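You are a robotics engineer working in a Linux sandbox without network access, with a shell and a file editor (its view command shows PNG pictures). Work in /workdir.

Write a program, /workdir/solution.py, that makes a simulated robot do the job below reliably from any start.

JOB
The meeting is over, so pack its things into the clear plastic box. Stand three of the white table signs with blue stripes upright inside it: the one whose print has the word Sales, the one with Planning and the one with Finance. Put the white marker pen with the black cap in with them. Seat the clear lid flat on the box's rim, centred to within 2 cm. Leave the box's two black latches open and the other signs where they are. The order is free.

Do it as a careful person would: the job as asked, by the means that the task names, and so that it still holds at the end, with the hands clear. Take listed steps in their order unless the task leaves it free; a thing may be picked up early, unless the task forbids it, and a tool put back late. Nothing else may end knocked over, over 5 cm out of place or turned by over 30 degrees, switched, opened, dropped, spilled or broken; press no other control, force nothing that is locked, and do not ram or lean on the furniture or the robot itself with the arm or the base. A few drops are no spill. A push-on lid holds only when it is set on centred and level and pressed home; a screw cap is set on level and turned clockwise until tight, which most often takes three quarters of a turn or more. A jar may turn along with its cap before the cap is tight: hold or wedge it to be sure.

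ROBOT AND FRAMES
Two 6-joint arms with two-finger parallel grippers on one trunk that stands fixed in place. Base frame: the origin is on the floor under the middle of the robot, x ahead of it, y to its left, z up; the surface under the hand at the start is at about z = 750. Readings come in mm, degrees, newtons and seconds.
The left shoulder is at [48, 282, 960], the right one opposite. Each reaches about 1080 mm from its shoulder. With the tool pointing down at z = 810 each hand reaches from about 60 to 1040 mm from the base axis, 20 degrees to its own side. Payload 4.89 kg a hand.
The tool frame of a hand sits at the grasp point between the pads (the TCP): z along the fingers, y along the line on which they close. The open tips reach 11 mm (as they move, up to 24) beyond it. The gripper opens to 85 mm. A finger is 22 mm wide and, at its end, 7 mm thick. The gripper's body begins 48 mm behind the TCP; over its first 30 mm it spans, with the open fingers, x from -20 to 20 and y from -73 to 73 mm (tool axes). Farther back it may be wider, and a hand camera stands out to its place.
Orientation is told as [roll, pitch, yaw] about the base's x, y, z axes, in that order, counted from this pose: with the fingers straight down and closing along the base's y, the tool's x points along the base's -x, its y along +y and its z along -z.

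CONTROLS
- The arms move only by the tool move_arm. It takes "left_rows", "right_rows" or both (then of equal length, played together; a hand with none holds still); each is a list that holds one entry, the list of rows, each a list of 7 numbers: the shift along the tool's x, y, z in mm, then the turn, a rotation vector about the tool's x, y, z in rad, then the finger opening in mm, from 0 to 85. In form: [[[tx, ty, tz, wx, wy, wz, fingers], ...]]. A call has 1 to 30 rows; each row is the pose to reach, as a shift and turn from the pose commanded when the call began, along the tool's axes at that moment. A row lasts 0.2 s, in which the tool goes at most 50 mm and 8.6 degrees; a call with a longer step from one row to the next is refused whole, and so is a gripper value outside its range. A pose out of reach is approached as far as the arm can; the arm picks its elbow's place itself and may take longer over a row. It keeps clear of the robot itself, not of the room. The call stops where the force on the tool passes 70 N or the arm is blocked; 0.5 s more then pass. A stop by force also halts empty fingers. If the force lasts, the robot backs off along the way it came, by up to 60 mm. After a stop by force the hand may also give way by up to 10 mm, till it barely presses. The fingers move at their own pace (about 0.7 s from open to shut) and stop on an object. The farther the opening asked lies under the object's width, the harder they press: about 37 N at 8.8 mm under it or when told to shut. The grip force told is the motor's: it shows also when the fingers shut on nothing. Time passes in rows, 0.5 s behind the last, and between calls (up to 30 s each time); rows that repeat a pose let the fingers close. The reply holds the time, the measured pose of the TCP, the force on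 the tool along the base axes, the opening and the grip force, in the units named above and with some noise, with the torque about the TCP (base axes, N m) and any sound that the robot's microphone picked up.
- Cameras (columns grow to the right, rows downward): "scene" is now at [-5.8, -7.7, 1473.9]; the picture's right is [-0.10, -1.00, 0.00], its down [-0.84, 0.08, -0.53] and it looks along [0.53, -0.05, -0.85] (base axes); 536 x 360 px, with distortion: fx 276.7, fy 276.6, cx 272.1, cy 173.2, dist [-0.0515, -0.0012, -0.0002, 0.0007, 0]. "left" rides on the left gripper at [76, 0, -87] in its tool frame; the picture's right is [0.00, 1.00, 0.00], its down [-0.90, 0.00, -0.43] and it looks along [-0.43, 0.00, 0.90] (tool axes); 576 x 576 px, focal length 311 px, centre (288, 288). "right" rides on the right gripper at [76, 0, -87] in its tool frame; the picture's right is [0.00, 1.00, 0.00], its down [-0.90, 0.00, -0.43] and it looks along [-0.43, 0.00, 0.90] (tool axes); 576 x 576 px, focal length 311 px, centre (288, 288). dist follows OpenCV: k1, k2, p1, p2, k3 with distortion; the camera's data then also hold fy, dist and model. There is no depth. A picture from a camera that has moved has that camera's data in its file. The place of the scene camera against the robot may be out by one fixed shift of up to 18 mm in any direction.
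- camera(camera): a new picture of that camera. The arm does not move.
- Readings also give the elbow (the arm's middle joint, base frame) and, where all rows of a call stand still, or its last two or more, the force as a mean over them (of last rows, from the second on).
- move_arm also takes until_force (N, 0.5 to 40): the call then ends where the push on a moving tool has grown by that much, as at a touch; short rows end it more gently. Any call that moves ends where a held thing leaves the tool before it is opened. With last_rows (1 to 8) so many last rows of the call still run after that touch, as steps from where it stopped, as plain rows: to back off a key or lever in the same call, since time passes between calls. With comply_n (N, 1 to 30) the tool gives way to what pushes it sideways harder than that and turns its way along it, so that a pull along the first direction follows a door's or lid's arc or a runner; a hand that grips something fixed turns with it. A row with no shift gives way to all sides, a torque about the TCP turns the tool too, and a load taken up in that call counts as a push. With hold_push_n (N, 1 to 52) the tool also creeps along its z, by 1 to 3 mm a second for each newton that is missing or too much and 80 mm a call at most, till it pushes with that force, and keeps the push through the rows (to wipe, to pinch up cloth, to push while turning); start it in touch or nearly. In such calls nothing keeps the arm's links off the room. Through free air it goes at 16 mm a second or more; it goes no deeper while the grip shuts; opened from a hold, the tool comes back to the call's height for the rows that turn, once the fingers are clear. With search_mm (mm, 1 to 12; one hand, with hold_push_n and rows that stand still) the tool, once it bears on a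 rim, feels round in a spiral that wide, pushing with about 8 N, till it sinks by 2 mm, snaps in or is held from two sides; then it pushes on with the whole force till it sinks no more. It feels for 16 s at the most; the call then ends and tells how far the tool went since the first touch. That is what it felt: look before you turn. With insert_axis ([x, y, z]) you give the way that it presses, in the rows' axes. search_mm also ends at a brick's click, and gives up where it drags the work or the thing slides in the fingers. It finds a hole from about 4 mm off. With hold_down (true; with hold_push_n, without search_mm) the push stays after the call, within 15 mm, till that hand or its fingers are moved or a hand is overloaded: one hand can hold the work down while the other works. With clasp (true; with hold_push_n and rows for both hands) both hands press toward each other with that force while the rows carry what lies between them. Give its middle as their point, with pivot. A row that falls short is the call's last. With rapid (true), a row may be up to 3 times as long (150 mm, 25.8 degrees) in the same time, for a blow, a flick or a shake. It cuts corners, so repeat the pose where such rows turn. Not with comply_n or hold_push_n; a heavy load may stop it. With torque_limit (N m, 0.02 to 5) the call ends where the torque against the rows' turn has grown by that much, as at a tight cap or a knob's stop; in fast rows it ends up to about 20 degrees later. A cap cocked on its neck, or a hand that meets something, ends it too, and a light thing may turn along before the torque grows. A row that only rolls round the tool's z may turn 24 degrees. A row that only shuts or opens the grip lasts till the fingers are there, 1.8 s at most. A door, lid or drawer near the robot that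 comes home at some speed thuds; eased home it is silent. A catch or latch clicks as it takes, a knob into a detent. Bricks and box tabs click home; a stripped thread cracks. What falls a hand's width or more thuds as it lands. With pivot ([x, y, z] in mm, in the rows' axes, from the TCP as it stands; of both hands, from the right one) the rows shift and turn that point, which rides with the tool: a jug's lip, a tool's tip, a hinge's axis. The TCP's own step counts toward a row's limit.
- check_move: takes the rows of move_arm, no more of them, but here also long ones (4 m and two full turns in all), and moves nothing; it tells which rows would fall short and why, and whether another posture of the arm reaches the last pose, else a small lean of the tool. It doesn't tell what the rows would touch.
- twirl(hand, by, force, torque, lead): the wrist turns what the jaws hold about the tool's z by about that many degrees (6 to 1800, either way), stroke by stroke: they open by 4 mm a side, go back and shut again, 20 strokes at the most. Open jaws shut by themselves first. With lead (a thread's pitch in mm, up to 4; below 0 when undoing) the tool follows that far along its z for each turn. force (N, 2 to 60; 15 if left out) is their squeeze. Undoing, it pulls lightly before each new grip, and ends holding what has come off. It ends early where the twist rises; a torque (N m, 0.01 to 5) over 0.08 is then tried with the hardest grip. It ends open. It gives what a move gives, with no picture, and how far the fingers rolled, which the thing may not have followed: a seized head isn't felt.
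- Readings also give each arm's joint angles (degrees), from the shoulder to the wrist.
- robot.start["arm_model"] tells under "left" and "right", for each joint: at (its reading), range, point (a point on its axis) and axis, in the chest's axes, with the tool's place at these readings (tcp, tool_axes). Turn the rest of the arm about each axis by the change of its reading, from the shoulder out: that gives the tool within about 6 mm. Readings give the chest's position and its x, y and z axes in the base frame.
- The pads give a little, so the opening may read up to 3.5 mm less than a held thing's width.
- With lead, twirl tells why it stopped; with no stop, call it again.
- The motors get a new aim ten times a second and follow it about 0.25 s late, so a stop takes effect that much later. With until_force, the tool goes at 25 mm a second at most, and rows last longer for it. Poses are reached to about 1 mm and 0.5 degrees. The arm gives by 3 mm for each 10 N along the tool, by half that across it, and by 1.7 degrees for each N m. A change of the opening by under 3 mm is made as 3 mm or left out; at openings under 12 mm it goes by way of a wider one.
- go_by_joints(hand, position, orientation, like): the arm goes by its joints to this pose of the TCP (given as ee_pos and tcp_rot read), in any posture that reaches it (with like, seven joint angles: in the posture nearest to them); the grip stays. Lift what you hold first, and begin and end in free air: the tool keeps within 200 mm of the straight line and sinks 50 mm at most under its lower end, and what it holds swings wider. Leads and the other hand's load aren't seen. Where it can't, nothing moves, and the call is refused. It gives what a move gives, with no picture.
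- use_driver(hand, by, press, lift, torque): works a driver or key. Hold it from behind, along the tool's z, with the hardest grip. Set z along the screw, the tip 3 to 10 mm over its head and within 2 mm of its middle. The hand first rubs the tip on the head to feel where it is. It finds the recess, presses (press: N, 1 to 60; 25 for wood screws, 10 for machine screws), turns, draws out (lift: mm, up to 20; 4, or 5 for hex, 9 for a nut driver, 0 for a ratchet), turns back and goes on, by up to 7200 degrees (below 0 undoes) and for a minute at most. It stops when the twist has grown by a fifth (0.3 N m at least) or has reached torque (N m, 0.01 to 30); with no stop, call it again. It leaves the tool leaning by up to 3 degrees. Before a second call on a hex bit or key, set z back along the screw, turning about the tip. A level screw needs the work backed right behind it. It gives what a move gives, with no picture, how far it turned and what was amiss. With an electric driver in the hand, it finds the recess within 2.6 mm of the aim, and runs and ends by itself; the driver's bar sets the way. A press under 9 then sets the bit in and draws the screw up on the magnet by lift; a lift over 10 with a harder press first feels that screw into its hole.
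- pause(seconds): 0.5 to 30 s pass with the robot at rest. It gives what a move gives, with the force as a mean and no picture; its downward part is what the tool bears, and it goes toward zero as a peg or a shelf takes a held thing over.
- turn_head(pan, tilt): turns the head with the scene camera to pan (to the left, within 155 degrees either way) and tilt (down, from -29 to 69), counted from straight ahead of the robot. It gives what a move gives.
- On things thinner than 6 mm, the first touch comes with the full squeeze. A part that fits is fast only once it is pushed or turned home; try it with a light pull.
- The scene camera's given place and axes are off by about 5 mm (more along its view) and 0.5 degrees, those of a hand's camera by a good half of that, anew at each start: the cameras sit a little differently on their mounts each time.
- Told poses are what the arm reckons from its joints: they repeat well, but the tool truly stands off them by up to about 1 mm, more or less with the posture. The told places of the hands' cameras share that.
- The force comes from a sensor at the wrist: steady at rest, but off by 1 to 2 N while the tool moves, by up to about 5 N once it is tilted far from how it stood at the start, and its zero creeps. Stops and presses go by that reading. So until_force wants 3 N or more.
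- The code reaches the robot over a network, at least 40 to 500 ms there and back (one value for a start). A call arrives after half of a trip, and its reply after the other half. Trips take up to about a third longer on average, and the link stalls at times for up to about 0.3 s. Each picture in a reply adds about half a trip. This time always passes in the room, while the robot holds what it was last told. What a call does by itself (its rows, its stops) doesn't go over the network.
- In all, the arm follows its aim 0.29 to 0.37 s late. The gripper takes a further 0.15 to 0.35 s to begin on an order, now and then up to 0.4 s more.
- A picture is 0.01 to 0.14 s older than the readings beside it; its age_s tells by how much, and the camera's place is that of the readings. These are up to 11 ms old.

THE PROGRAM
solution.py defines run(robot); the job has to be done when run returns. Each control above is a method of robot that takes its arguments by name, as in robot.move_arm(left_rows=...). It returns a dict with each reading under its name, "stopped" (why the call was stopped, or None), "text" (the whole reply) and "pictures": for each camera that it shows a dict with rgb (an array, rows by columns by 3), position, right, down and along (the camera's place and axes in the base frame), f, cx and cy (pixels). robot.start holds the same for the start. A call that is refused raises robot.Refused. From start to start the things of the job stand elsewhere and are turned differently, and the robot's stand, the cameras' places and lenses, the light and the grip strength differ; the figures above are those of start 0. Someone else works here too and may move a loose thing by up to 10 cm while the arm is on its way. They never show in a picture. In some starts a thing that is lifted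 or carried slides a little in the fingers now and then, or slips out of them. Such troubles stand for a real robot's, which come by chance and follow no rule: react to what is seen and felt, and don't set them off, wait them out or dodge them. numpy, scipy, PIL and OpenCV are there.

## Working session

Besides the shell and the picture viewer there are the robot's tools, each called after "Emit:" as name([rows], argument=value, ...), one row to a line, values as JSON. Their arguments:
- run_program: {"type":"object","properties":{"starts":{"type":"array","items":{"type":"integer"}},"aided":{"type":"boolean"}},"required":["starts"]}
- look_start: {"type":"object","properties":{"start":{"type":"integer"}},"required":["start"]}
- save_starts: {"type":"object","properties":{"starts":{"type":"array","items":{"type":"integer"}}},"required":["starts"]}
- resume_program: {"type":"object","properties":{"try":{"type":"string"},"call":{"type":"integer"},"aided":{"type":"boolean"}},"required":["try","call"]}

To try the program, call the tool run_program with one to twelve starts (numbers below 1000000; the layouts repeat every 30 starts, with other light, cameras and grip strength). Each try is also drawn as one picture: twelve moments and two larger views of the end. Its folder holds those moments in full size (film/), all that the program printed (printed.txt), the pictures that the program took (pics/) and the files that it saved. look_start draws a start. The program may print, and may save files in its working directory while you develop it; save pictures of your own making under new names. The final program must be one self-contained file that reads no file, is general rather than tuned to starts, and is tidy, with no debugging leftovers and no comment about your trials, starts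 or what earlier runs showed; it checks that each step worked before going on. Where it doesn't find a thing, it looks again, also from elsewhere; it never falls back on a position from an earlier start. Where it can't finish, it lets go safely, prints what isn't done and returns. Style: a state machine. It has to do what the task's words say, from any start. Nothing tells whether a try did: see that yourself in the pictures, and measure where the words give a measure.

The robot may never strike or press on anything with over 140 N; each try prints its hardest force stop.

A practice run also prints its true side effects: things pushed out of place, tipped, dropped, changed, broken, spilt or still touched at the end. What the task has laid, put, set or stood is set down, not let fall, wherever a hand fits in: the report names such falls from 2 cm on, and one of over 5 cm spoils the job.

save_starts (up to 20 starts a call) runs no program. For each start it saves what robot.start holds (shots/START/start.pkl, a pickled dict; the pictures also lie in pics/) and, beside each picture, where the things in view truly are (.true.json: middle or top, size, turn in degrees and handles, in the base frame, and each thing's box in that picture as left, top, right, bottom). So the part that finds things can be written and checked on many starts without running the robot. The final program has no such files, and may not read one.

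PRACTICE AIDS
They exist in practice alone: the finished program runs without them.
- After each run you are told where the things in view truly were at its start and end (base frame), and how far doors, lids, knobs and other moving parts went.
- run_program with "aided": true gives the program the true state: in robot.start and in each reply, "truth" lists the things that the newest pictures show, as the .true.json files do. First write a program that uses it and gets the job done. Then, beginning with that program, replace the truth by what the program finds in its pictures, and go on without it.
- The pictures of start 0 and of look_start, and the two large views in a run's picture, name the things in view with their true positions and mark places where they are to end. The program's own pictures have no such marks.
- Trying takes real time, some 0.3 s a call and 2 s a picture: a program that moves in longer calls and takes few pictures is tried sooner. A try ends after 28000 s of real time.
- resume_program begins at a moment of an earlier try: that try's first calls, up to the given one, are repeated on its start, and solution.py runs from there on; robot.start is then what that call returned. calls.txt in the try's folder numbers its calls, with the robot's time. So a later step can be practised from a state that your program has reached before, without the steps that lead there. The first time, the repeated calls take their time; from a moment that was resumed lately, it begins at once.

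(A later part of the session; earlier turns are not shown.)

Emit:
run_program(starts=[109,107], aided=true)

```text
start 109: the program ran to its end; ended at 186 s after 92 calls; force stops 0; side effects: none; picture: runs/056_start109/film.png
truly, at the start (base frame, mm): table sign middle [711.0, -330.0, 804.0], turned -67.0 degrees; storage box top [477.0, 105.0, 754.0], turned 87.0 degrees; table sign middle [568.0, -666.0, 804.0], turned -91.0 degrees; table sign middle [250.0, 33.0, 804.0], turned -101.0 degrees; marker pen middle [458.0, 430.0, 759.0], turned -90.0 degrees; clear box lid middle [430.0, -310.0, 758.0], turned 8.0 degrees; rim of the clear storage box top [477.0, 105.0, 881.0], turned 87.0 degrees; left latch of the clear box middle [468.0, -103.0, 860.0], turned to 158.0 degrees (shut 0.0, open 158.0); right latch of the clear box middle [486.0, 313.0, 860.0], turned to 158.0 degrees (shut 0.0, open 158.0); clear storage box middle [477.0, 105.0, 822.0], turned 87.0 degrees; earbud case lid middle [745.0, -562.0, 937.0], turned to -0.0 degrees (shut 0.0, open 100.0); power bank middle [796.0, -491.0, 917.0], turned -133.0 degrees; earbud case middle [745.0, -562.0, 916.0], turned -70.0 degrees; canister flap middle [856.0, -541.0, 1032.0], turned to -0.0 degrees (shut 0.0, open 130.0); yellow canister lid middle [855.0, -542.0, 1020.0], turned -123.0 degrees; bead charm middle [793.0, -559.0, 913.0], turned -98.0 degrees
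truly, at the end (base frame, mm): table sign middle [711.0, -330.0, 804.0], turned -67.0 degrees; storage box top [486.0, 103.0, 754.0], turned 88.0 degrees; table sign middle [568.0, -666.0, 804.0], turned -91.0 degrees; table sign middle [250.0, 33.0, 804.0], turned -101.0 degrees; marker pen middle [458.0, 430.0, 759.0], turned -90.0 degrees; clear box lid middle [484.0, 103.0, 889.0], turned 88.0 degrees; rim of the clear storage box top [486.0, 103.0, 881.0], turned 88.0 degrees; right latch of the clear box middle [494.0, 311.0, 860.0], turned to 158.0 degrees (shut 0.0, open 158.0); earbud case lid middle [745.0, -562.0, 937.0], turned to -0.0 degrees (shut 0.0, open 100.0); table sign middle [600.0, 600.0, 804.0], turned -76.0 degrees; earbud case middle [745.0, -562.0, 916.0], turned -70.0 degrees; black marker pen cap middle [511.0, 430.0, 760.0], turned -90.0 degrees
truly, parts that move: left latch of the clear box turns from 0 (shut) to 158 (open) degrees: 158 at the start, 158 to 158 on the way, 158 at the end; right latch of the clear box turns from 0 (shut) to 158 (open) degrees: 158 at the start, 158 to 158 on the way, 158 at the end; earbud case lid turns from 0 (shut) to 100 (open) degrees: -0 at the start, -0 to -0 on the way, -0 at the end; canister flap turns from 0 (shut) to 130 (open) degrees: -0 at the start, -0 to -0 on the way, -0 at the end; right cable flap turns from 0 (shut) to 100 (open) degrees: -0 at the start, -0 to -0 on the way, -0 at the end
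All is packed and the lid is seated.

start 107: the program ran to its end; ended at 161 s after 82 calls; force stops 0; side effects: none; picture: runs/056_start107/film.png
truly, at the start (base frame, mm): table sign middle [761.0, -230.0, 804.0], turned -67.0 degrees; storage box top [569.0, 221.0, 754.0], turned -89.0 degrees; table sign middle [466.0, -586.0, 804.0], turned 112.0 degrees; table sign middle [362.0, 171.0, 804.0], turned 82.0 degrees; marker pen middle [508.0, 530.0, 759.0], turned -90.0 degrees; clear box lid middle [426.0, -252.0, 758.0], turned 8.0 degrees; rim of the clear storage box top [569.0, 221.0, 881.0], turned -89.0 degrees; clear storage box middle [569.0, 221.0, 822.0], turned -89.0 degrees; right latch of the clear box middle [571.0, 13.0, 860.0], turned to 158.0 degrees (shut 0.0, open 158.0); left latch of the clear box middle [567.0, 430.0, 860.0], turned to 158.0 degrees (shut 0.0, open 158.0); earbud case lid middle [796.0, -461.0, 937.0], turned to -0.0 degrees (shut 0.0, open 100.0)
truly, at the end (base frame, mm): table sign middle [761.0, -230.0, 804.0], turned -67.0 degrees; storage box top [562.0, 223.0, 754.0], turned -89.0 degrees; table sign middle [466.0, -586.0, 804.0], turned 112.0 degrees; table sign middle [362.0, 171.0, 804.0], turned 82.0 degrees; marker pen middle [508.0, 530.0, 759.0], turned -90.0 degrees; clear box lid middle [563.0, 224.0, 889.0], turned -89.0 degrees; rim of the clear storage box top [562.0, 223.0, 881.0], turned -89.0 degrees; left latch of the clear box middle [559.0, 431.0, 860.0], turned to 158.0 degrees (shut 0.0, open 158.0); black marker pen cap middle [561.0, 530.0, 760.0], turned -90.0 degrees
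truly, parts that move: right latch of the clear box turns from 0 (shut) to 158 (open) degrees: 158 at the start, 158 to 158 on the way, 158 at the end; left latch of the clear box turns from 0 (shut) to 158 (open) degrees: 158 at the start, 158 to 158 on the way, 158 at the end; earbud case lid turns from 0 (shut) to 100 (open) degrees: -0 at the start, -0 to -0 on the way, -0 at the end; canister flap turns from 0 (shut) to 130 (open) degrees: -0 at the start, -0 to -0 on the way, -0 at the end; right pedestal top drawer slides from 0 (shut) to 360 (open) mm: 0 at the start, 0 to 0 on the way, 0 at the end; drawer key turns from 0 (shut) to 90 (open) degrees: 90 at the start, 90 to 90 on the way, 90 at the end; right pedestal middle drawer slides from 0 (shut) to 360 (open) mm: 0 at the start, 0 to 0 on the way, 0 at the end; right cable flap turns from 0 (shut) to 100 (open) degrees: -0 at the start, -0 to -0 on the way, -0 at the end
All is packed and the lid is seated.
```

```bash
cd /workdir && for d in $(ls -d runs/056_*); do echo $d; grep -E "PLAN|HELD|LEAN|lean|OVER|touch|roll|PRINT|INSPECT lid|Error" $d/log.txt | sed -E 's/#[0-9]+-[0-9]+ t[0-9]+ cpu[0-9.]+ //; s/\.0,/,/g; s/doubt=0 lost=0 //' | cut -c1-130 | tail -n +6; done
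```

```text
runs/056_start107
   no lean [ 554. -243.  780.  -44.   -0. -179.]
      OVER [([572, 221, 938.0], 0)]
INSPECT lid (563 225 881 h91 l0.0) done=1 err [-0.1, 0.8, 0.0] yaw-0.4 truetilt 0 
PRINT All is packed and the lid is seated.
runs/056_start109
   LEANED (456 -223 821 h-3 l27.6)
INSPECT lid (456 -218 821 h-2 l27.6) done=0 err [0.3, 1.9, -1.4] yaw+0.5 truetilt 28 
      roll 8
PLAN lid ('right', [451, -355, 781, -36, -0, -182.0], '', 'box', '(477 105 881 h87 l0.0)', 2) ->APPROACH
      touch at +3.1
      HELD [([455, -220, 1010.0], 29)] model (456 -219 1003 h-3 l27.6) w 28.4
      OVER [([475, 105, 942.0], 1)]
INSPECT lid (484 104 881 h87 l0.0) done=1 err [-0.2, 1.3, -0.0] yaw-0.5 truetilt 0 
PRINT All is packed and the lid is seated.
```

```bash
cd /workdir && cat build.sh && ./build.sh && wc -l solution.py && md5sum solution.py && awk 'length>120' solution.py | wc -l && grep -n "open(\|trace\|pickle\|np.load\|imread\|imwrite" solution.py; diff /tmp/final_b.py solution.py
```

```text
#!/bin/bash
cd /workdir
cat src/p1_geom.py src/p2_arm.py src/p4_view.py src/p5_read.py src/p3_plan.py src/p6_job.py "$@" > solution.py
python -c "import solution"
1950 solution.py
c6283227e7a13576d6972452bae4f935  solution.py
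0
301c301
< OPEN = 85.0
---
> OPEN, FINGER_END = 85.0, 7.0
1062a1063
>     slack: float = 8.0  # how far short of its depth the hand may be stopped by a touch
1093,1094c1094,1099
<     """Pinches of the ridge round the lid. The outer finger reaches its lower edge, so that the lid does not droop."""
<     for side, flip, along in itertools.product((0, 90, 180, 270), (0, 180), (0, -30, 30, -60, 60)):
---
>     """Pinches of the ridge round the lid. The outer finger reaches its lower edge, so that the lid does not droop.
> 
>     Those with less roll are for the low side of a leaning lid, where the desk is in that finger's way.
>     """
>     for side, flip, along, roll in itertools.product(
>             (0, 90, 180, 270), (0, 180), (0, -30, 30, -60, 60), (LID_ROLL, LID_ROLL / 2, 0)):
1096,1099c1101,1105
<         tool = shift(along, edge, 11) @ turn("x", -LID_ROLL) @ DOWN
<         outer_tip = apply(tool, [0, RIDGE_WIDTH / 2 + 2, tip_reach(RIDGE_WIDTH)])[2]
<         tool = turn("z", side) @ tool @ shift(z=outer_tip / -tool[2, 2]) @ turn("z", flip)
<         yield Grip(abs(along) / 3 + (25 if side % 180 else 0), 42.0, tool, tool)
---
>         tool = shift(along, edge, 11) @ turn("x", -roll) @ DOWN
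>         outer, inner = apply(tool, [(0, y * (RIDGE_WIDTH / 2 + 2), tip_reach(RIDGE_WIDTH)) for y in (1, -1)])[:, 2]
>         tool = turn("z", side) @ tool @ shift(z=min(outer, inner - LID_PANEL) / -tool[2, 2]) @ turn("z", flip)
>         cost = abs(along) / 3 + (25 if side % 180 else 0) + 2 * (LID_ROLL - roll)
>         yield Grip(cost, 42.0, tool, tool, slack=4.5 if roll == LID_ROLL else 6.5)
1321a1328,1331
>         if thing.kind == "lid":
>             tips = lattice([0], [-opening / 2 - FINGER_END, opening / 2 + FINGER_END], [tip_reach(opening)], 0)
>             in_desk = DESK - riding(frames, tips[:, :3])[..., 2].min(1)
>             costs += 20 * np.maximum(0, in_desk + 1 - [grip.slack for grip in grips])
1814c1824
<         if touched and (arm.aim[:3] - plan.grasp[:3]) @ up > (4.5 if thing is self.lid else 8):
---
>         if touched and (arm.aim[:3] - plan.grasp[:3]) @ up > plan.grip.slack:
```

Emit:
run_program(starts=[137,138,141,143,144,145,146,148,149,150,151,169])

```text
start 137: the program ran to its end; ended at 453 s after 218 calls; force stops 0; side effects: none; picture: runs/057_start137/film.png
truly, at the start (base frame, mm): table sign middle [761.0, -230.0, 804.0], turned -67.0 degrees; storage box top [569.0, 221.0, 754.0], turned -89.0 degrees; table sign middle [466.0, -586.0, 804.0], turned 112.0 degrees; table sign middle [362.0, 171.0, 804.0], turned 82.0 degrees; marker pen middle [508.0, 530.0, 759.0], turned -90.0 degrees; clear box lid middle [426.0, -252.0, 758.0], turned 8.0 degrees; rim of the clear storage box top [569.0, 221.0, 881.0], turned -89.0 degrees; left latch of the clear box middle [567.0, 429.0, 860.0], turned to 158.0 degrees (shut 0.0, open 158.0); clear storage box middle [569.0, 221.0, 822.0], turned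 -89.0 degrees; right latch of the clear box middle [571.0, 13.0, 860.0], turned to 158.0 degrees (shut 0.0, open 158.0); black marker pen cap middle [561.0, 530.0, 760.0], turned -90.0 degrees; earbud case lid middle [795.0, -462.0, 937.0], turned to -0.0 degrees (shut 0.0, open 100.0)
truly, at the end (base frame, mm): table sign middle [562.0, 259.0, 808.0], turned 90.0 degrees; storage box top [561.0, 223.0, 754.0], turned -89.0 degrees; table sign middle [498.0, 259.0, 808.0], turned 90.0 degrees; table sign middle [626.0, 259.0, 808.0], turned 90.0 degrees; marker pen middle [553.0, 113.0, 764.0], turned -90.0 degrees; clear box lid middle [563.0, 223.0, 889.0], turned 91.0 degrees; rim of the clear storage box top [561.0, 223.0, 881.0], turned -89.0 degrees; left latch of the clear box middle [560.0, 431.0, 860.0], turned to 158.0 degrees (shut 0.0, open 158.0)
truly, parts that move: left latch of the clear box turns from 0 (shut) to 158 (open) degrees: 158 at the start, 158 to 158 on the way, 158 at the end; right latch of the clear box turns from 0 (shut) to 158 (open) degrees: 158 at the start, 158 to 158 on the way, 158 at the end; earbud case lid turns from 0 (shut) to 100 (open) degrees: -0 at the start, -0 to -0 on the way, -0 at the end; canister flap turns from 0 (shut) to 130 (open) degrees: -0 at the start, -0 to -0 on the way, -0 at the end; right cable flap turns from 0 (shut) to 100 (open) degrees: -0 at the start, -0 to -0 on the way, -0 at the end; drawer key turns from 0 (shut) to 90 (open) degrees: 90 at the start, 90 to 90 on the way, 90 at the end; right pedestal top drawer slides from 0 (shut) to 360 (open) mm: 0 at the start, 0 to 0 on the way, 0 at the end
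All is packed and the lid is seated.

start 138: the program ran to its end; ended at 416 s after 213 calls; force stops 0; side effects: none; picture: runs/057_start138/film.png
truly, at the start (base frame, mm): table sign middle [833.0, -122.0, 804.0], turned 104.0 degrees; storage box top [619.0, 121.0, 754.0], turned -89.0 degrees; table sign middle [355.0, -654.0, 804.0], turned 88.0 degrees; table sign middle [364.0, 234.0, 804.0], turned 95.0 degrees; marker pen middle [558.0, 430.0, 759.0], turned -90.0 degrees; clear box lid middle [508.0, -287.0, 758.0], turned 8.0 degrees; rim of the clear storage box top [619.0, 121.0, 881.0], turned -89.0 degrees; right latch of the clear box middle [621.0, -87.0, 860.0], turned to 158.0 degrees (shut 0.0, open 158.0); left latch of the clear box middle [617.0, 329.0, 860.0], turned to 158.0 degrees (shut 0.0, open 158.0); clear storage box middle [619.0, 121.0, 822.0], turned -89.0 degrees
truly, at the end (base frame, mm): table sign middle [612.0, 158.0, 808.0], turned 90.0 degrees; storage box top [613.0, 123.0, 754.0], turned -90.0 degrees; table sign middle [548.0, 158.0, 808.0], turned 91.0 degrees; table sign middle [679.0, 161.0, 808.0], turned 90.0 degrees; marker pen middle [604.0, 8.0, 764.0], turned -89.0 degrees; clear box lid middle [614.0, 123.0, 889.0], turned -90.0 degrees; rim of the clear storage box top [613.0, 123.0, 881.0], turned -90.0 degrees; left latch of the clear box middle [612.0, 331.0, 860.0], turned to 158.0 degrees (shut 0.0, open 158.0)
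truly, parts that move: right latch of the clear box turns from 0 (shut) to 158 (open) degrees: 158 at the start, 158 to 158 on the way, 158 at the end; left latch of the clear box turns from 0 (shut) to 158 (open) degrees: 158 at the start, 158 to 158 on the way, 158 at the end; earbud case lid turns from 0 (shut) to 100 (open) degrees: -0 at the start, -0 to -0 on the way, -0 at the end; canister flap turns from 0 (shut) to 130 (open) degrees: -0 at the start, -0 to -0 on the way, -0 at the end; right cable flap turns from 0 (shut) to 100 (open) degrees: -0 at the start, -0 to -0 on the way, -0 at the end; drawer key turns from 0 (shut) to 90 (open) degrees: 90 at the start, 90 to 90 on the way, 90 at the end; right pedestal top drawer slides from 0 (shut) to 360 (open) mm: 0 at the start, 0 to 0 on the way, 0 at the end
All is packed and the lid is seated.

start 141: the program ran to its end; ended at 496 s after 219 calls; force stops 0; side effects: none; picture: runs/057_start141/film.png
truly, at the start (base frame, mm): table sign middle [806.0, -266.0, 804.0], turned 89.0 degrees; storage box top [549.0, 214.0, 754.0], turned -91.0 degrees; table sign middle [581.0, -584.0, 804.0], turned -124.0 degrees; table sign middle [334.0, 64.0, 804.0], turned 77.0 degrees; marker pen middle [508.0, 480.0, 759.0], turned -90.0 degrees; clear box lid middle [453.0, -279.0, 758.0], turned 8.0 degrees; rim of the clear storage box top [549.0, 214.0, 881.0], turned -91.0 degrees; clear storage box middle [549.0, 214.0, 822.0], turned -91.0 degrees; right latch of the clear box middle [545.0, 6.0, 860.0], turned to 158.0 degrees (shut 0.0, open 158.0); left latch of the clear box middle [553.0, 422.0, 860.0], turned to 158.0 degrees (shut 0.0, open 158.0); power bank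 middle [846.0, -441.0, 917.0], turned -133.0 degrees; earbud case lid middle [795.0, -512.0, 937.0], turned to -0.0 degrees (shut 0.0, open 100.0); earbud case middle [795.0, -512.0, 916.0], turned -70.0 degrees; canister flap middle [906.0, -491.0, 1032.0], turned to -0.0 degrees (shut 0.0, open 130.0); yellow canister lid middle [905.0, -492.0, 1020.0], turned -123.0 degrees; bead charm middle [843.0, -509.0, 913.0], turned -98.0 degrees
truly, at the end (base frame, mm): table sign middle [539.0, 251.0, 808.0], turned 88.0 degrees; storage box top [539.0, 217.0, 754.0], turned -91.0 degrees; table sign middle [474.0, 255.0, 808.0], turned -91.0 degrees; table sign middle [603.0, 251.0, 808.0], turned 88.0 degrees; marker pen middle [525.0, 108.0, 764.0], turned -91.0 degrees; clear box lid middle [540.0, 218.0, 889.0], turned 89.0 degrees; rim of the clear storage box top [539.0, 217.0, 881.0], turned -91.0 degrees; left latch of the clear box middle [544.0, 425.0, 860.0], turned to 158.0 degrees (shut 0.0, open 158.0); table sign middle [650.0, 650.0, 804.0], turned -76.0 degrees
truly, parts that move: right latch of the clear box turns from 0 (shut) to 158 (open) degrees: 158 at the start, 158 to 158 on the way, 158 at the end; left latch of the clear box turns from 0 (shut) to 158 (open) degrees: 158 at the start, 158 to 158 on the way, 158 at the end; earbud case lid turns from 0 (shut) to 100 (open) degrees: -0 at the start, -0 to -0 on the way, -0 at the end; canister flap turns from 0 (shut) to 130 (open) degrees: -0 at the start, -0 to -0 on the way, -0 at the end; right cable flap turns from 0 (shut) to 100 (open) degrees: -0 at the start, -0 to -0 on the way, -0 at the end; right pedestal top drawer slides from 0 (shut) to 360 (open) mm: 0 at the start, 0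 to 0 on the way, 0 at the end
All is packed and the lid is seated.

start 143: the program ran to its end; ended at 425 s after 217 calls; force stops 0; side effects: none; picture: runs/057_start143/film.png
truly, at the start (base frame, mm): table sign middle [775.0, -291.0, 804.0], turned 87.0 degrees; storage box top [694.0, 263.0, 754.0], turned 87.0 degrees; table sign middle [554.0, -504.0, 804.0], turned -154.0 degrees; table sign middle [371.0, 99.0, 804.0], turned -79.0 degrees; marker pen middle [558.0, 530.0, 759.0], turned -90.0 degrees; clear box lid middle [508.0, -210.0, 758.0], turned 8.0 degrees; rim of the clear storage box top [694.0, 263.0, 881.0], turned 87.0 degrees; left latch of the clear box middle [681.0, 55.0, 860.0], turned to 158.0 degrees (shut 0.0, open 158.0); clear storage box middle [694.0, 263.0, 822.0], turned 87.0 degrees; right latch of the clear box middle [707.0, 471.0, 860.0], turned to 158.0 degrees (shut 0.0, open 158.0)
truly, at the end (base frame, mm): table sign middle [687.0, 300.0, 808.0], turned 87.0 degrees; table sign middle [622.0, 288.0, 808.0], turned -94.0 degrees; table sign middle [751.0, 296.0, 808.0], turned -94.0 degrees; marker pen middle [689.0, 172.0, 764.0], turned -94.0 degrees; clear box lid middle [687.0, 265.0, 889.0], turned 86.0 degrees; rim of the clear storage box top [685.0, 265.0, 881.0], turned 86.0 degrees; right latch of the clear box middle [698.0, 473.0, 860.0], turned to 158.0 degrees (shut 0.0, open 158.0)
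truly, parts that move: left latch of the clear box turns from 0 (shut) to 158 (open) degrees: 158 at the start, 158 to 158 on the way, 158 at the end; right latch of the clear box turns from 0 (shut) to 158 (open) degrees: 158 at the start, 158 to 158 on the way, 158 at the end; earbud case lid turns from 0 (shut) to 100 (open) degrees: -0 at the start, -0 to -0 on the way, -0 at the end; canister flap turns from 0 (shut) to 130 (open) degrees: -0 at the start, -0 to -0 on the way, -0 at the end; right cable flap turns from 0 (shut) to 100 (open) degrees: -0 at the start, -0 to -0 on the way, -0 at the end; right pedestal top drawer slides from 0 (shut) to 360 (open) mm: 0 at the start, 0 to 0 on the way, 0 at the end; drawer key turns from 0 (shut) to 90 (open) degrees: 90 at the start, 90 to 90 on the way, 90 at the end
All is packed and the lid is seated.

start 144: the program ran to its end; ended at 634 s after 342 calls; force stops 0; side effects: none; picture: runs/057_start144/film.png
truly, at the start (base frame, mm): table sign middle [831.0, -166.0, 804.0], turned 91.0 degrees; storage box top [619.0, 221.0, 754.0], turned -89.0 degrees; table sign middle [386.0, -506.0, 804.0], turned 144.0 degrees; table sign middle [366.0, 103.0, 804.0], turned -126.0 degrees; marker pen middle [558.0, 530.0, 759.0], turned -90.0 degrees; clear box lid middle [535.0, -192.0, 758.0], turned 8.0 degrees; rim of the clear storage box top [619.0, 221.0, 881.0], turned -89.0 degrees; left latch of the clear box middle [617.0, 429.0, 860.0], turned to 158.0 degrees (shut 0.0, open 158.0); clear storage box middle [619.0, 221.0, 822.0], turned -89.0 degrees; right latch of the clear box middle [621.0, 13.0, 860.0], turned to 158.0 degrees (shut 0.0, open 158.0); earbud case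 lid middle [845.0, -462.0, 937.0], turned to -0.0 degrees (shut 0.0, open 100.0); power bank middle [896.0, -391.0, 917.0], turned -133.0 degrees; earbud case middle [845.0, -462.0, 916.0], turned -70.0 degrees; canister flap middle [956.0, -441.0, 1032.0], turned to -0.0 degrees (shut 0.0, open 130.0); yellow canister lid middle [955.0, -442.0, 1020.0], turned -123.0 degrees; black marker pen cap middle [611.0, 530.0, 760.0], turned -90.0 degrees
truly, at the end (base frame, mm): table sign middle [613.0, 185.0, 808.0], turned 90.0 degrees; storage box top [611.0, 222.0, 754.0], turned -90.0 degrees; table sign middle [546.0, 189.0, 808.0], turned 90.0 degrees; table sign middle [676.0, 188.0, 808.0], turned -90.0 degrees; marker pen middle [642.0, 336.0, 764.0], turned -90.0 degrees; clear box lid middle [613.0, 222.0, 889.0], turned 90.0 degrees; rim of the clear storage box top [611.0, 222.0, 881.0], turned -90.0 degrees; left latch of the clear box middle [610.0, 430.0, 860.0], turned to 158.0 degrees (shut 0.0, open 158.0)
truly, parts that move: left latch of the clear box turns from 0 (shut) to 158 (open) degrees: 158 at the start, 158 to 158 on the way, 158 at the end; right latch of the clear box turns from 0 (shut) to 158 (open) degrees: 158 at the start, 158 to 158 on the way, 158 at the end; earbud case lid turns from 0 (shut) to 100 (open) degrees: -0 at the start, -0 to -0 on the way, -0 at the end; canister flap turns from 0 (shut) to 130 (open) degrees: -0 at the start, -0 to -0 on the way, -0 at the end; right cable flap turns from 0 (shut) to 100 (open) degrees: -0 at the start, -0 to -0 on the way, -0 at the end; drawer key turns from 0 (shut) to 90 (open) degrees: 90 at the start, 90 to 90 on the way, 90 at the end; right pedestal top drawer slides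 from 0 (shut) to 360 (open) mm: 0 at the start, 0 to 0 on the way, 0 at the end
Setback in CARRY: the pen slipped out of the fingers
Setback in CARRY: the lid slipped out of the fingers
All is packed and the lid is seated.

start 145: the program ran to its end; ended at 431 s after 213 calls; force stops 0; side effects: none; picture: runs/057_start145/film.png
truly, at the start (base frame, mm): table sign middle [783.0, -327.0, 804.0], turned 115.0 degrees; storage box top [569.0, 122.0, 754.0], turned -89.0 degrees; table sign middle [432.0, -697.0, 804.0], turned 38.0 degrees; table sign middle [316.0, 254.0, 804.0], turned 43.0 degrees; marker pen middle [508.0, 430.0, 759.0], turned -90.0 degrees; clear box lid middle [430.0, -412.0, 758.0], turned 8.0 degrees; rim of the clear storage box top [569.0, 122.0, 881.0], turned -89.0 degrees; left latch of the clear box middle [567.0, 330.0, 860.0], turned to 158.0 degrees (shut 0.0, open 158.0); clear storage box middle [569.0, 122.0, 822.0], turned -89.0 degrees; right latch of the clear box middle [571.0, -87.0, 860.0], turned to 158.0 degrees (shut 0.0, open 158.0)
truly, at the end (base frame, mm): table sign middle [562.0, 158.0, 808.0], turned 90.0 degrees; storage box top [561.0, 122.0, 754.0], turned -90.0 degrees; table sign middle [497.0, 156.0, 808.0], turned 90.0 degrees; table sign middle [625.0, 159.0, 808.0], turned 90.0 degrees; marker pen middle [552.0, 9.0, 764.0], turned -90.0 degrees; clear box lid middle [563.0, 123.0, 889.0], turned 90.0 degrees; rim of the clear storage box top [561.0, 122.0, 881.0], turned -90.0 degrees; left latch of the clear box middle [560.0, 331.0, 860.0], turned to 158.0 degrees (shut 0.0, open 158.0); table sign middle [650.0, 600.0, 804.0], turned -76.0 degrees; earbud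 case lid middle [796.0, -561.0, 937.0], turned to -0.0 degrees (shut 0.0, open 100.0)
truly, parts that move: left latch of the clear box turns from 0 (shut) to 158 (open) degrees: 158 at the start, 158 to 158 on the way, 158 at the end; right latch of the clear box turns from 0 (shut) to 158 (open) degrees: 158 at the start, 158 to 158 on the way, 158 at the end; earbud case lid turns from 0 (shut) to 100 (open) degrees: -0 at the start, -0 to -0 on the way, -0 at the end; canister flap turns from 0 (shut) to 130 (open) degrees: -0 at the start, -0 to -0 on the way, -0 at the end; right cable flap turns from 0 (shut) to 100 (open) degrees: -0 at the start, -0 to -0 on the way, -0 at the end; drawer key turns from 0 (shut) to 90 (open) degrees: 90 at the start, 90 to 90 on the way, 90 at the end; right pedestal top drawer slides from 0 (shut) to 360 (open) mm: 0 at the start, 0 to 0 on the way, 0 at the end
All is packed and the lid is seated.

start 146: the program ran to its end; ended at 436 s after 217 calls; force stops 0; side effects: none; picture: runs/057_start146/film.png
truly, at the start (base frame, mm): table sign middle [717.0, -138.0, 804.0], turned 98.0 degrees; storage box top [533.0, 225.0, 754.0], turned -102.0 degrees; table sign middle [427.0, -573.0, 804.0], turned 157.0 degrees; table sign middle [262.0, 272.0, 804.0], turned -115.0 degrees; marker pen middle [458.0, 530.0, 759.0], turned -90.0 degrees; clear box lid middle [436.0, -294.0, 758.0], turned 8.0 degrees; rim of the clear storage box top [533.0, 225.0, 881.0], turned -102.0 degrees; left latch of the clear box middle [576.0, 428.0, 860.0], turned to 158.0 degrees (shut 0.0, open 158.0); clear storage box middle [533.0, 225.0, 822.0], turned -102.0 degrees; right latch of the clear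 box middle [490.0, 21.0, 860.0], turned to 158.0 degrees (shut 0.0, open 158.0); black marker pen cap middle [511.0, 530.0, 760.0], turned -90.0 degrees
truly, at the end (base frame, mm): table sign middle [532.0, 260.0, 808.0], turned 78.0 degrees; storage box top [525.0, 226.0, 754.0], turned -102.0 degrees; table sign middle [470.0, 273.0, 808.0], turned -102.0 degrees; table sign middle [592.0, 232.0, 808.0], turned -102.0 degrees; marker pen middle [491.0, 118.0, 764.0], turned -102.0 degrees; clear box lid middle [527.0, 227.0, 889.0], turned 78.0 degrees; rim of the clear storage box top [525.0, 226.0, 881.0], turned -102.0 degrees; left latch of the clear box middle [570.0, 429.0, 860.0], turned to 158.0 degrees (shut 0.0, open 158.0); earbud case lid middle [745.0, -462.0, 937.0], turned to -0.0 degrees (shut 0.0, open 100.0); earbud case middle [745.0, -462.0, 916.0], turned -70.0 degrees; table sign middle [600.0, 700.0, 804.0], turned -76.0 degrees
truly, parts that move: left latch of the clear box turns from 0 (shut) to 158 (open) degrees: 158 at the start, 158 to 158 on the way, 158 at the end; right latch of the clear box turns from 0 (shut) to 158 (open) degrees: 158 at the start, 158 to 158 on the way, 158 at the end; earbud case lid turns from 0 (shut) to 100 (open) degrees: -0 at the start, -0 to -0 on the way, -0 at the end; canister flap turns from 0 (shut) to 130 (open) degrees: -0 at the start, -0 to -0 on the way, -0 at the end; right cable flap turns from 0 (shut) to 100 (open) degrees: -0 at the start, -0 to -0 on the way, -0 at the end; right pedestal top drawer slides from 0 (shut) to 360 (open) mm: 0 at the start, 0 to 0 on the way, 0 at the end
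All is packed and the lid is seated.

start 148: the program ran to its end; ended at 436 s after 216 calls; force stops 0; side effects: none; picture: runs/057_start148/film.png
truly, at the start (base frame, mm): table sign middle [761.0, -330.0, 804.0], turned -67.0 degrees; storage box top [561.0, 164.0, 754.0], turned -91.0 degrees; table sign middle [501.0, -680.0, 804.0], turned 149.0 degrees; table sign middle [306.0, 223.0, 804.0], turned 92.0 degrees; marker pen middle [508.0, 430.0, 759.0], turned -90.0 degrees; clear box lid middle [462.0, -322.0, 758.0], turned 8.0 degrees; rim of the clear storage box top [561.0, 164.0, 881.0], turned -91.0 degrees; clear storage box middle [561.0, 164.0, 822.0], turned -91.0 degrees; left latch of the clear box middle [563.0, 372.0, 860.0], turned to 158.0 degrees (shut 0.0, open 158.0); right latch of the clear box middle [559.0, -44.0, 860.0], turned to 158.0 degrees (shut 0.0, open 158.0); black marker pen cap middle [561.0, 430.0, 760.0], turned -90.0 degrees
truly, at the end (base frame, mm): table sign middle [554.0, 129.0, 808.0], turned -91.0 degrees; storage box top [554.0, 164.0, 754.0], turned -91.0 degrees; table sign middle [490.0, 130.0, 808.0], turned -91.0 degrees; table sign middle [617.0, 129.0, 808.0], turned 89.0 degrees; marker pen middle [565.0, 278.0, 764.0], turned -90.0 degrees; clear box lid middle [555.0, 164.0, 889.0], turned 89.0 degrees; rim of the clear storage box top [554.0, 164.0, 881.0], turned -91.0 degrees; left latch of the clear box middle [556.0, 372.0, 860.0], turned to 158.0 degrees (shut 0.0, open 158.0); table sign middle [650.0, 600.0, 804.0], turned -76.0 degrees; earbud case lid middle [795.0, -562.0, 937.0], turned to -0.0 degrees (shut 0.0, open 100.0)
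truly, parts that move: left latch of the clear box turns from 0 (shut) to 158 (open) degrees: 158 at the start, 158 to 158 on the way, 158 at the end; right latch of the clear box turns from 0 (shut) to 158 (open) degrees: 158 at the start, 158 to 158 on the way, 158 at the end; earbud case lid turns from 0 (shut) to 100 (open) degrees: -0 at the start, -0 to -0 on the way, -0 at the end; canister flap turns from 0 (shut) to 130 (open) degrees: -0 at the start, -0 to -0 on the way, -0 at the end; right cable flap turns from 0 (shut) to 100 (open) degrees: -0 at the start, -0 to -0 on the way, -0 at the end; drawer key turns from 0 (shut) to 90 (open) degrees: 90 at the start, 90 to 90 on the way, 90 at the end; right pedestal top drawer slides from 0 (shut) to 360 (open) mm: 0 at the start, 0 to 0 on the way, 0 at the end
All is packed and the lid is seated.

start 149: the program ran to its end; ended at 470 s after 216 calls; force stops 0; side effects: none; picture: runs/057_start149/film.png
truly, at the start (base frame, mm): table sign middle [811.0, -280.0, 804.0], turned -67.0 degrees; storage box top [619.0, 172.0, 754.0], turned -89.0 degrees; table sign middle [507.0, -608.0, 804.0], turned -54.0 degrees; table sign middle [359.0, 183.0, 804.0], turned 60.0 degrees; marker pen middle [558.0, 480.0, 759.0], turned -90.0 degrees; clear box lid middle [498.0, -316.0, 758.0], turned 8.0 degrees; rim of the clear storage box top [619.0, 172.0, 881.0], turned -89.0 degrees; clear storage box middle [619.0, 172.0, 822.0], turned -89.0 degrees; left latch of the clear box middle [617.0, 380.0, 860.0], turned to 158.0 degrees (shut 0.0, open 158.0); right latch of the clear box middle [621.0, -37.0, 860.0], turned to 158.0 degrees (shut 0.0, open 158.0)
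truly, at the end (base frame, mm): table sign middle [612.0, 193.0, 808.0], turned -89.0 degrees; storage box top [613.0, 173.0, 754.0], turned -90.0 degrees; table sign middle [677.0, 210.0, 808.0], turned -90.0 degrees; table sign middle [551.0, 206.0, 808.0], turned 90.0 degrees; marker pen middle [604.0, 66.0, 764.0], turned -89.0 degrees; clear box lid middle [614.0, 173.0, 889.0], turned 90.0 degrees; rim of the clear storage box top [613.0, 173.0, 881.0], turned -90.0 degrees; left latch of the clear box middle [613.0, 381.0, 860.0], turned to 158.0 degrees (shut 0.0, open 158.0)
truly, parts that move: left latch of the clear box turns from 0 (shut) to 158 (open) degrees: 158 at the start, 158 to 158 on the way, 158 at the end; right latch of the clear box turns from 0 (shut) to 158 (open) degrees: 158 at the start, 158 to 158 on the way, 158 at the end; earbud case lid turns from 0 (shut) to 100 (open) degrees: -0 at the start, -0 to -0 on the way, -0 at the end; canister flap turns from 0 (shut) to 130 (open) degrees: -0 at the start, -0 to -0 on the way, -0 at the end; right cable flap turns from 0 (shut) to 100 (open) degrees: -0 at the start, -0 to -0 on the way, -0 at the end; drawer key turns from 0 (shut) to 90 (open) degrees: 90 at the start, 90 to 90 on the way, 90 at the end; right pedestal top drawer slides from 0 (shut) to 360 (open) mm: 0 at the start, 0 to 0 on the way, 0 at the end
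All is packed and the lid is seated.

start 150: the program ran to its end; ended at 427 s after 213 calls; force stops 0; side effects: none; picture: runs/057_start150/film.png
truly, at the start (base frame, mm): table sign middle [823.0, -175.0, 804.0], turned 85.0 degrees; storage box top [665.0, 264.0, 754.0], turned -93.0 degrees; table sign middle [562.0, -517.0, 804.0], turned 40.0 degrees; table sign middle [386.0, 32.0, 804.0], turned 167.0 degrees; marker pen middle [558.0, 530.0, 759.0], turned -90.0 degrees; clear box lid middle [530.0, -210.0, 758.0], turned 8.0 degrees; rim of the clear storage box top [665.0, 264.0, 881.0], turned -93.0 degrees; clear storage box middle [665.0, 264.0, 822.0], turned -93.0 degrees; right latch of the clear box middle [653.0, 56.0, 860.0], turned to 158.0 degrees (shut 0.0, open 158.0); earbud case lid middle [845.0, -462.0, 937.0], turned to -0.0 degrees (shut 0.0, open 100.0); power bank middle [896.0, -391.0, 917.0], turned -133.0 degrees; left latch of the clear box middle [677.0, 472.0, 860.0], turned to 158.0 degrees (shut 0.0, open 158.0); earbud case middle [845.0, -462.0, 916.0], turned -70.0 degrees; yellow canister lid middle [955.0, -442.0, 1020.0], turned -123.0 degrees; wipes canister middle [955.0, -442.0, 963.0], turned -123.0 degrees
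truly, at the end (base frame, mm): table sign middle [662.0, 300.0, 808.0], turned 87.0 degrees; storage box top [658.0, 265.0, 754.0], turned -93.0 degrees; table sign middle [597.0, 303.0, 808.0], turned 86.0 degrees; table sign middle [725.0, 295.0, 808.0], turned -93.0 degrees; marker pen middle [643.0, 157.0, 764.0], turned -93.0 degrees; clear box lid middle [660.0, 265.0, 889.0], turned 87.0 degrees; rim of the clear storage box top [658.0, 265.0, 881.0], turned -93.0 degrees; left latch of the clear box middle [670.0, 473.0, 860.0], turned to 158.0 degrees (shut 0.0, open 158.0)
truly, parts that move: right latch of the clear box turns from 0 (shut) to 158 (open) degrees: 158 at the start, 158 to 158 on the way, 158 at the end; earbud case lid turns from 0 (shut) to 100 (open) degrees: -0 at the start, -0 to -0 on the way, -0 at the end; left latch of the clear box turns from 0 (shut) to 158 (open) degrees: 158 at the start, 158 to 158 on the way, 158 at the end; canister flap turns from 0 (shut) to 130 (open) degrees: -0 at the start, -0 to -0 on the way, -0 at the end; right cable flap turns from 0 (shut) to 100 (open) degrees: -0 at the start, -0 to -0 on the way, -0 at the end; drawer key turns from 0 (shut) to 90 (open) degrees: 90 at the start, 90 to 90 on the way, 90 at the end; right pedestal top drawer slides from 0 (shut) to 360 (open) mm: 0 at the start, 0 to 0 on the way, 0 at the end
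All is packed and the lid is seated.

start 151: the program ran to its end; ended at 469 s after 221 calls; force stops 0; side effects: none; picture: runs/057_start151/film.png
truly, at the start (base frame, mm): table sign middle [799.0, -302.0, 804.0], turned -78.0 degrees; storage box top [607.0, 217.0, 754.0], turned 78.0 degrees; table sign middle [446.0, -672.0, 804.0], turned 142.0 degrees; table sign middle [303.0, 143.0, 804.0], turned 118.0 degrees; marker pen middle [508.0, 480.0, 759.0], turned -90.0 degrees; clear box lid middle [522.0, -382.0, 758.0], turned 8.0 degrees; rim of the clear storage box top [607.0, 217.0, 881.0], turned 78.0 degrees; clear storage box middle [607.0, 217.0, 822.0], turned 78.0 degrees; left latch of the clear box middle [565.0, 13.0, 860.0], turned to 158.0 degrees (shut 0.0, open 158.0); right latch of the clear box middle [649.0, 421.0, 860.0], turned to 158.0 degrees (shut 0.0, open 158.0)
truly, at the end (base frame, mm): table sign middle [592.0, 183.0, 808.0], turned 78.0 degrees; storage box top [599.0, 219.0, 754.0], turned 78.0 degrees; table sign middle [655.0, 172.0, 808.0], turned 78.0 degrees; table sign middle [530.0, 198.0, 808.0], turned 78.0 degrees; marker pen middle [617.0, 349.0, 764.0], turned -101.0 degrees; clear box lid middle [601.0, 220.0, 889.0], turned 78.0 degrees; rim of the clear storage box top [599.0, 219.0, 881.0], turned 78.0 degrees; right latch of the clear box middle [642.0, 422.0, 860.0], turned to 158.0 degrees (shut 0.0, open 158.0); table sign middle [650.0, 650.0, 804.0], turned -76.0 degrees
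truly, parts that move: left latch of the clear box turns from 0 (shut) to 158 (open) degrees: 158 at the start, 158 to 158 on the way, 158 at the end; right latch of the clear box turns from 0 (shut) to 158 (open) degrees: 158 at the start, 158 to 158 on the way, 158 at the end; earbud case lid turns from 0 (shut) to 100 (open) degrees: -0 at the start, -0 to -0 on the way, -0 at the end; canister flap turns from 0 (shut) to 130 (open) degrees: -0 at the start, -0 to -0 on the way, -0 at the end; right cable flap turns from 0 (shut) to 100 (open) degrees: -0 at the start, -0 to -0 on the way, -0 at the end; drawer key turns from 0 (shut) to 90 (open) degrees: 90 at the start, 90 to 90 on the way, 90 at the end; right pedestal top drawer slides from 0 (shut) to 360 (open) mm: 0 at the start, 0 to 0 on the way, 0 at the end
All is packed and the lid is seated.

start 169: the program ran to its end; ended at 586 s after 248 calls; force stops 0; side effects: none; picture: runs/057_start169/film.png
truly, at the start (base frame, mm): table sign middle [711.0, -330.0, 804.0], turned -67.0 degrees; storage box top [477.0, 105.0, 754.0], turned 87.0 degrees; table sign middle [568.0, -666.0, 804.0], turned -91.0 degrees; table sign middle [250.0, 33.0, 804.0], turned -101.0 degrees; marker pen middle [458.0, 430.0, 759.0], turned -90.0 degrees; clear box lid middle [430.0, -310.0, 758.0], turned 8.0 degrees; rim of the clear storage box top [477.0, 105.0, 881.0], turned 87.0 degrees; right latch of the clear box middle [486.0, 313.0, 860.0], turned to 158.0 degrees (shut 0.0, open 158.0); clear storage box middle [477.0, 105.0, 822.0], turned 87.0 degrees; earbud case lid middle [745.0, -562.0, 937.0], turned to -0.0 degrees (shut 0.0, open 100.0); left latch of the clear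 box middle [468.0, -103.0, 860.0], turned to 158.0 degrees (shut 0.0, open 158.0); power bank middle [796.0, -491.0, 917.0], turned -133.0 degrees; earbud case middle [745.0, -562.0, 916.0], turned -70.0 degrees; yellow canister lid middle [855.0, -542.0, 1020.0], turned -123.0 degrees
truly, at the end (base frame, mm): table sign middle [488.0, 138.0, 808.0], turned -92.0 degrees; storage box top [486.0, 102.0, 754.0], turned 87.0 degrees; table sign middle [551.0, 135.0, 808.0], turned -93.0 degrees; table sign middle [424.0, 141.0, 808.0], turned -93.0 degrees; marker pen middle [471.0, 1.0, 764.0], turned -93.0 degrees; clear box lid middle [484.0, 102.0, 889.0], turned 87.0 degrees; rim of the clear storage box top [486.0, 102.0, 881.0], turned 87.0 degrees; right latch of the clear box middle [495.0, 310.0, 860.0], turned to 158.0 degrees (shut 0.0, open 158.0); earbud case lid middle [745.0, -562.0, 937.0], turned to -0.0 degrees (shut 0.0, open 100.0); table sign middle [600.0, 600.0, 804.0], turned -76.0 degrees; earbud case middle [745.0, -562.0, 916.0], turned -70.0 degrees
truly, parts that move: right latch of the clear box turns from 0 (shut) to 158 (open) degrees: 158 at the start, 158 to 158 on the way, 158 at the end; earbud case lid turns from 0 (shut) to 100 (open) degrees: -0 at the start, -0 to -0 on the way, -0 at the end; left latch of the clear box turns from 0 (shut) to 158 (open) degrees: 158 at the start, 158 to 158 on the way, 158 at the end; canister flap turns from 0 (shut) to 130 (open) degrees: -0 at the start, -0 to -0 on the way, -0 at the end; right cable flap turns from 0 (shut) to 100 (open) degrees: -0 at the start, -0 to -0 on the way, -0 at the end
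Setback in CARRY: the pen slipped out of the fingers
All is packed and the lid is seated.
```

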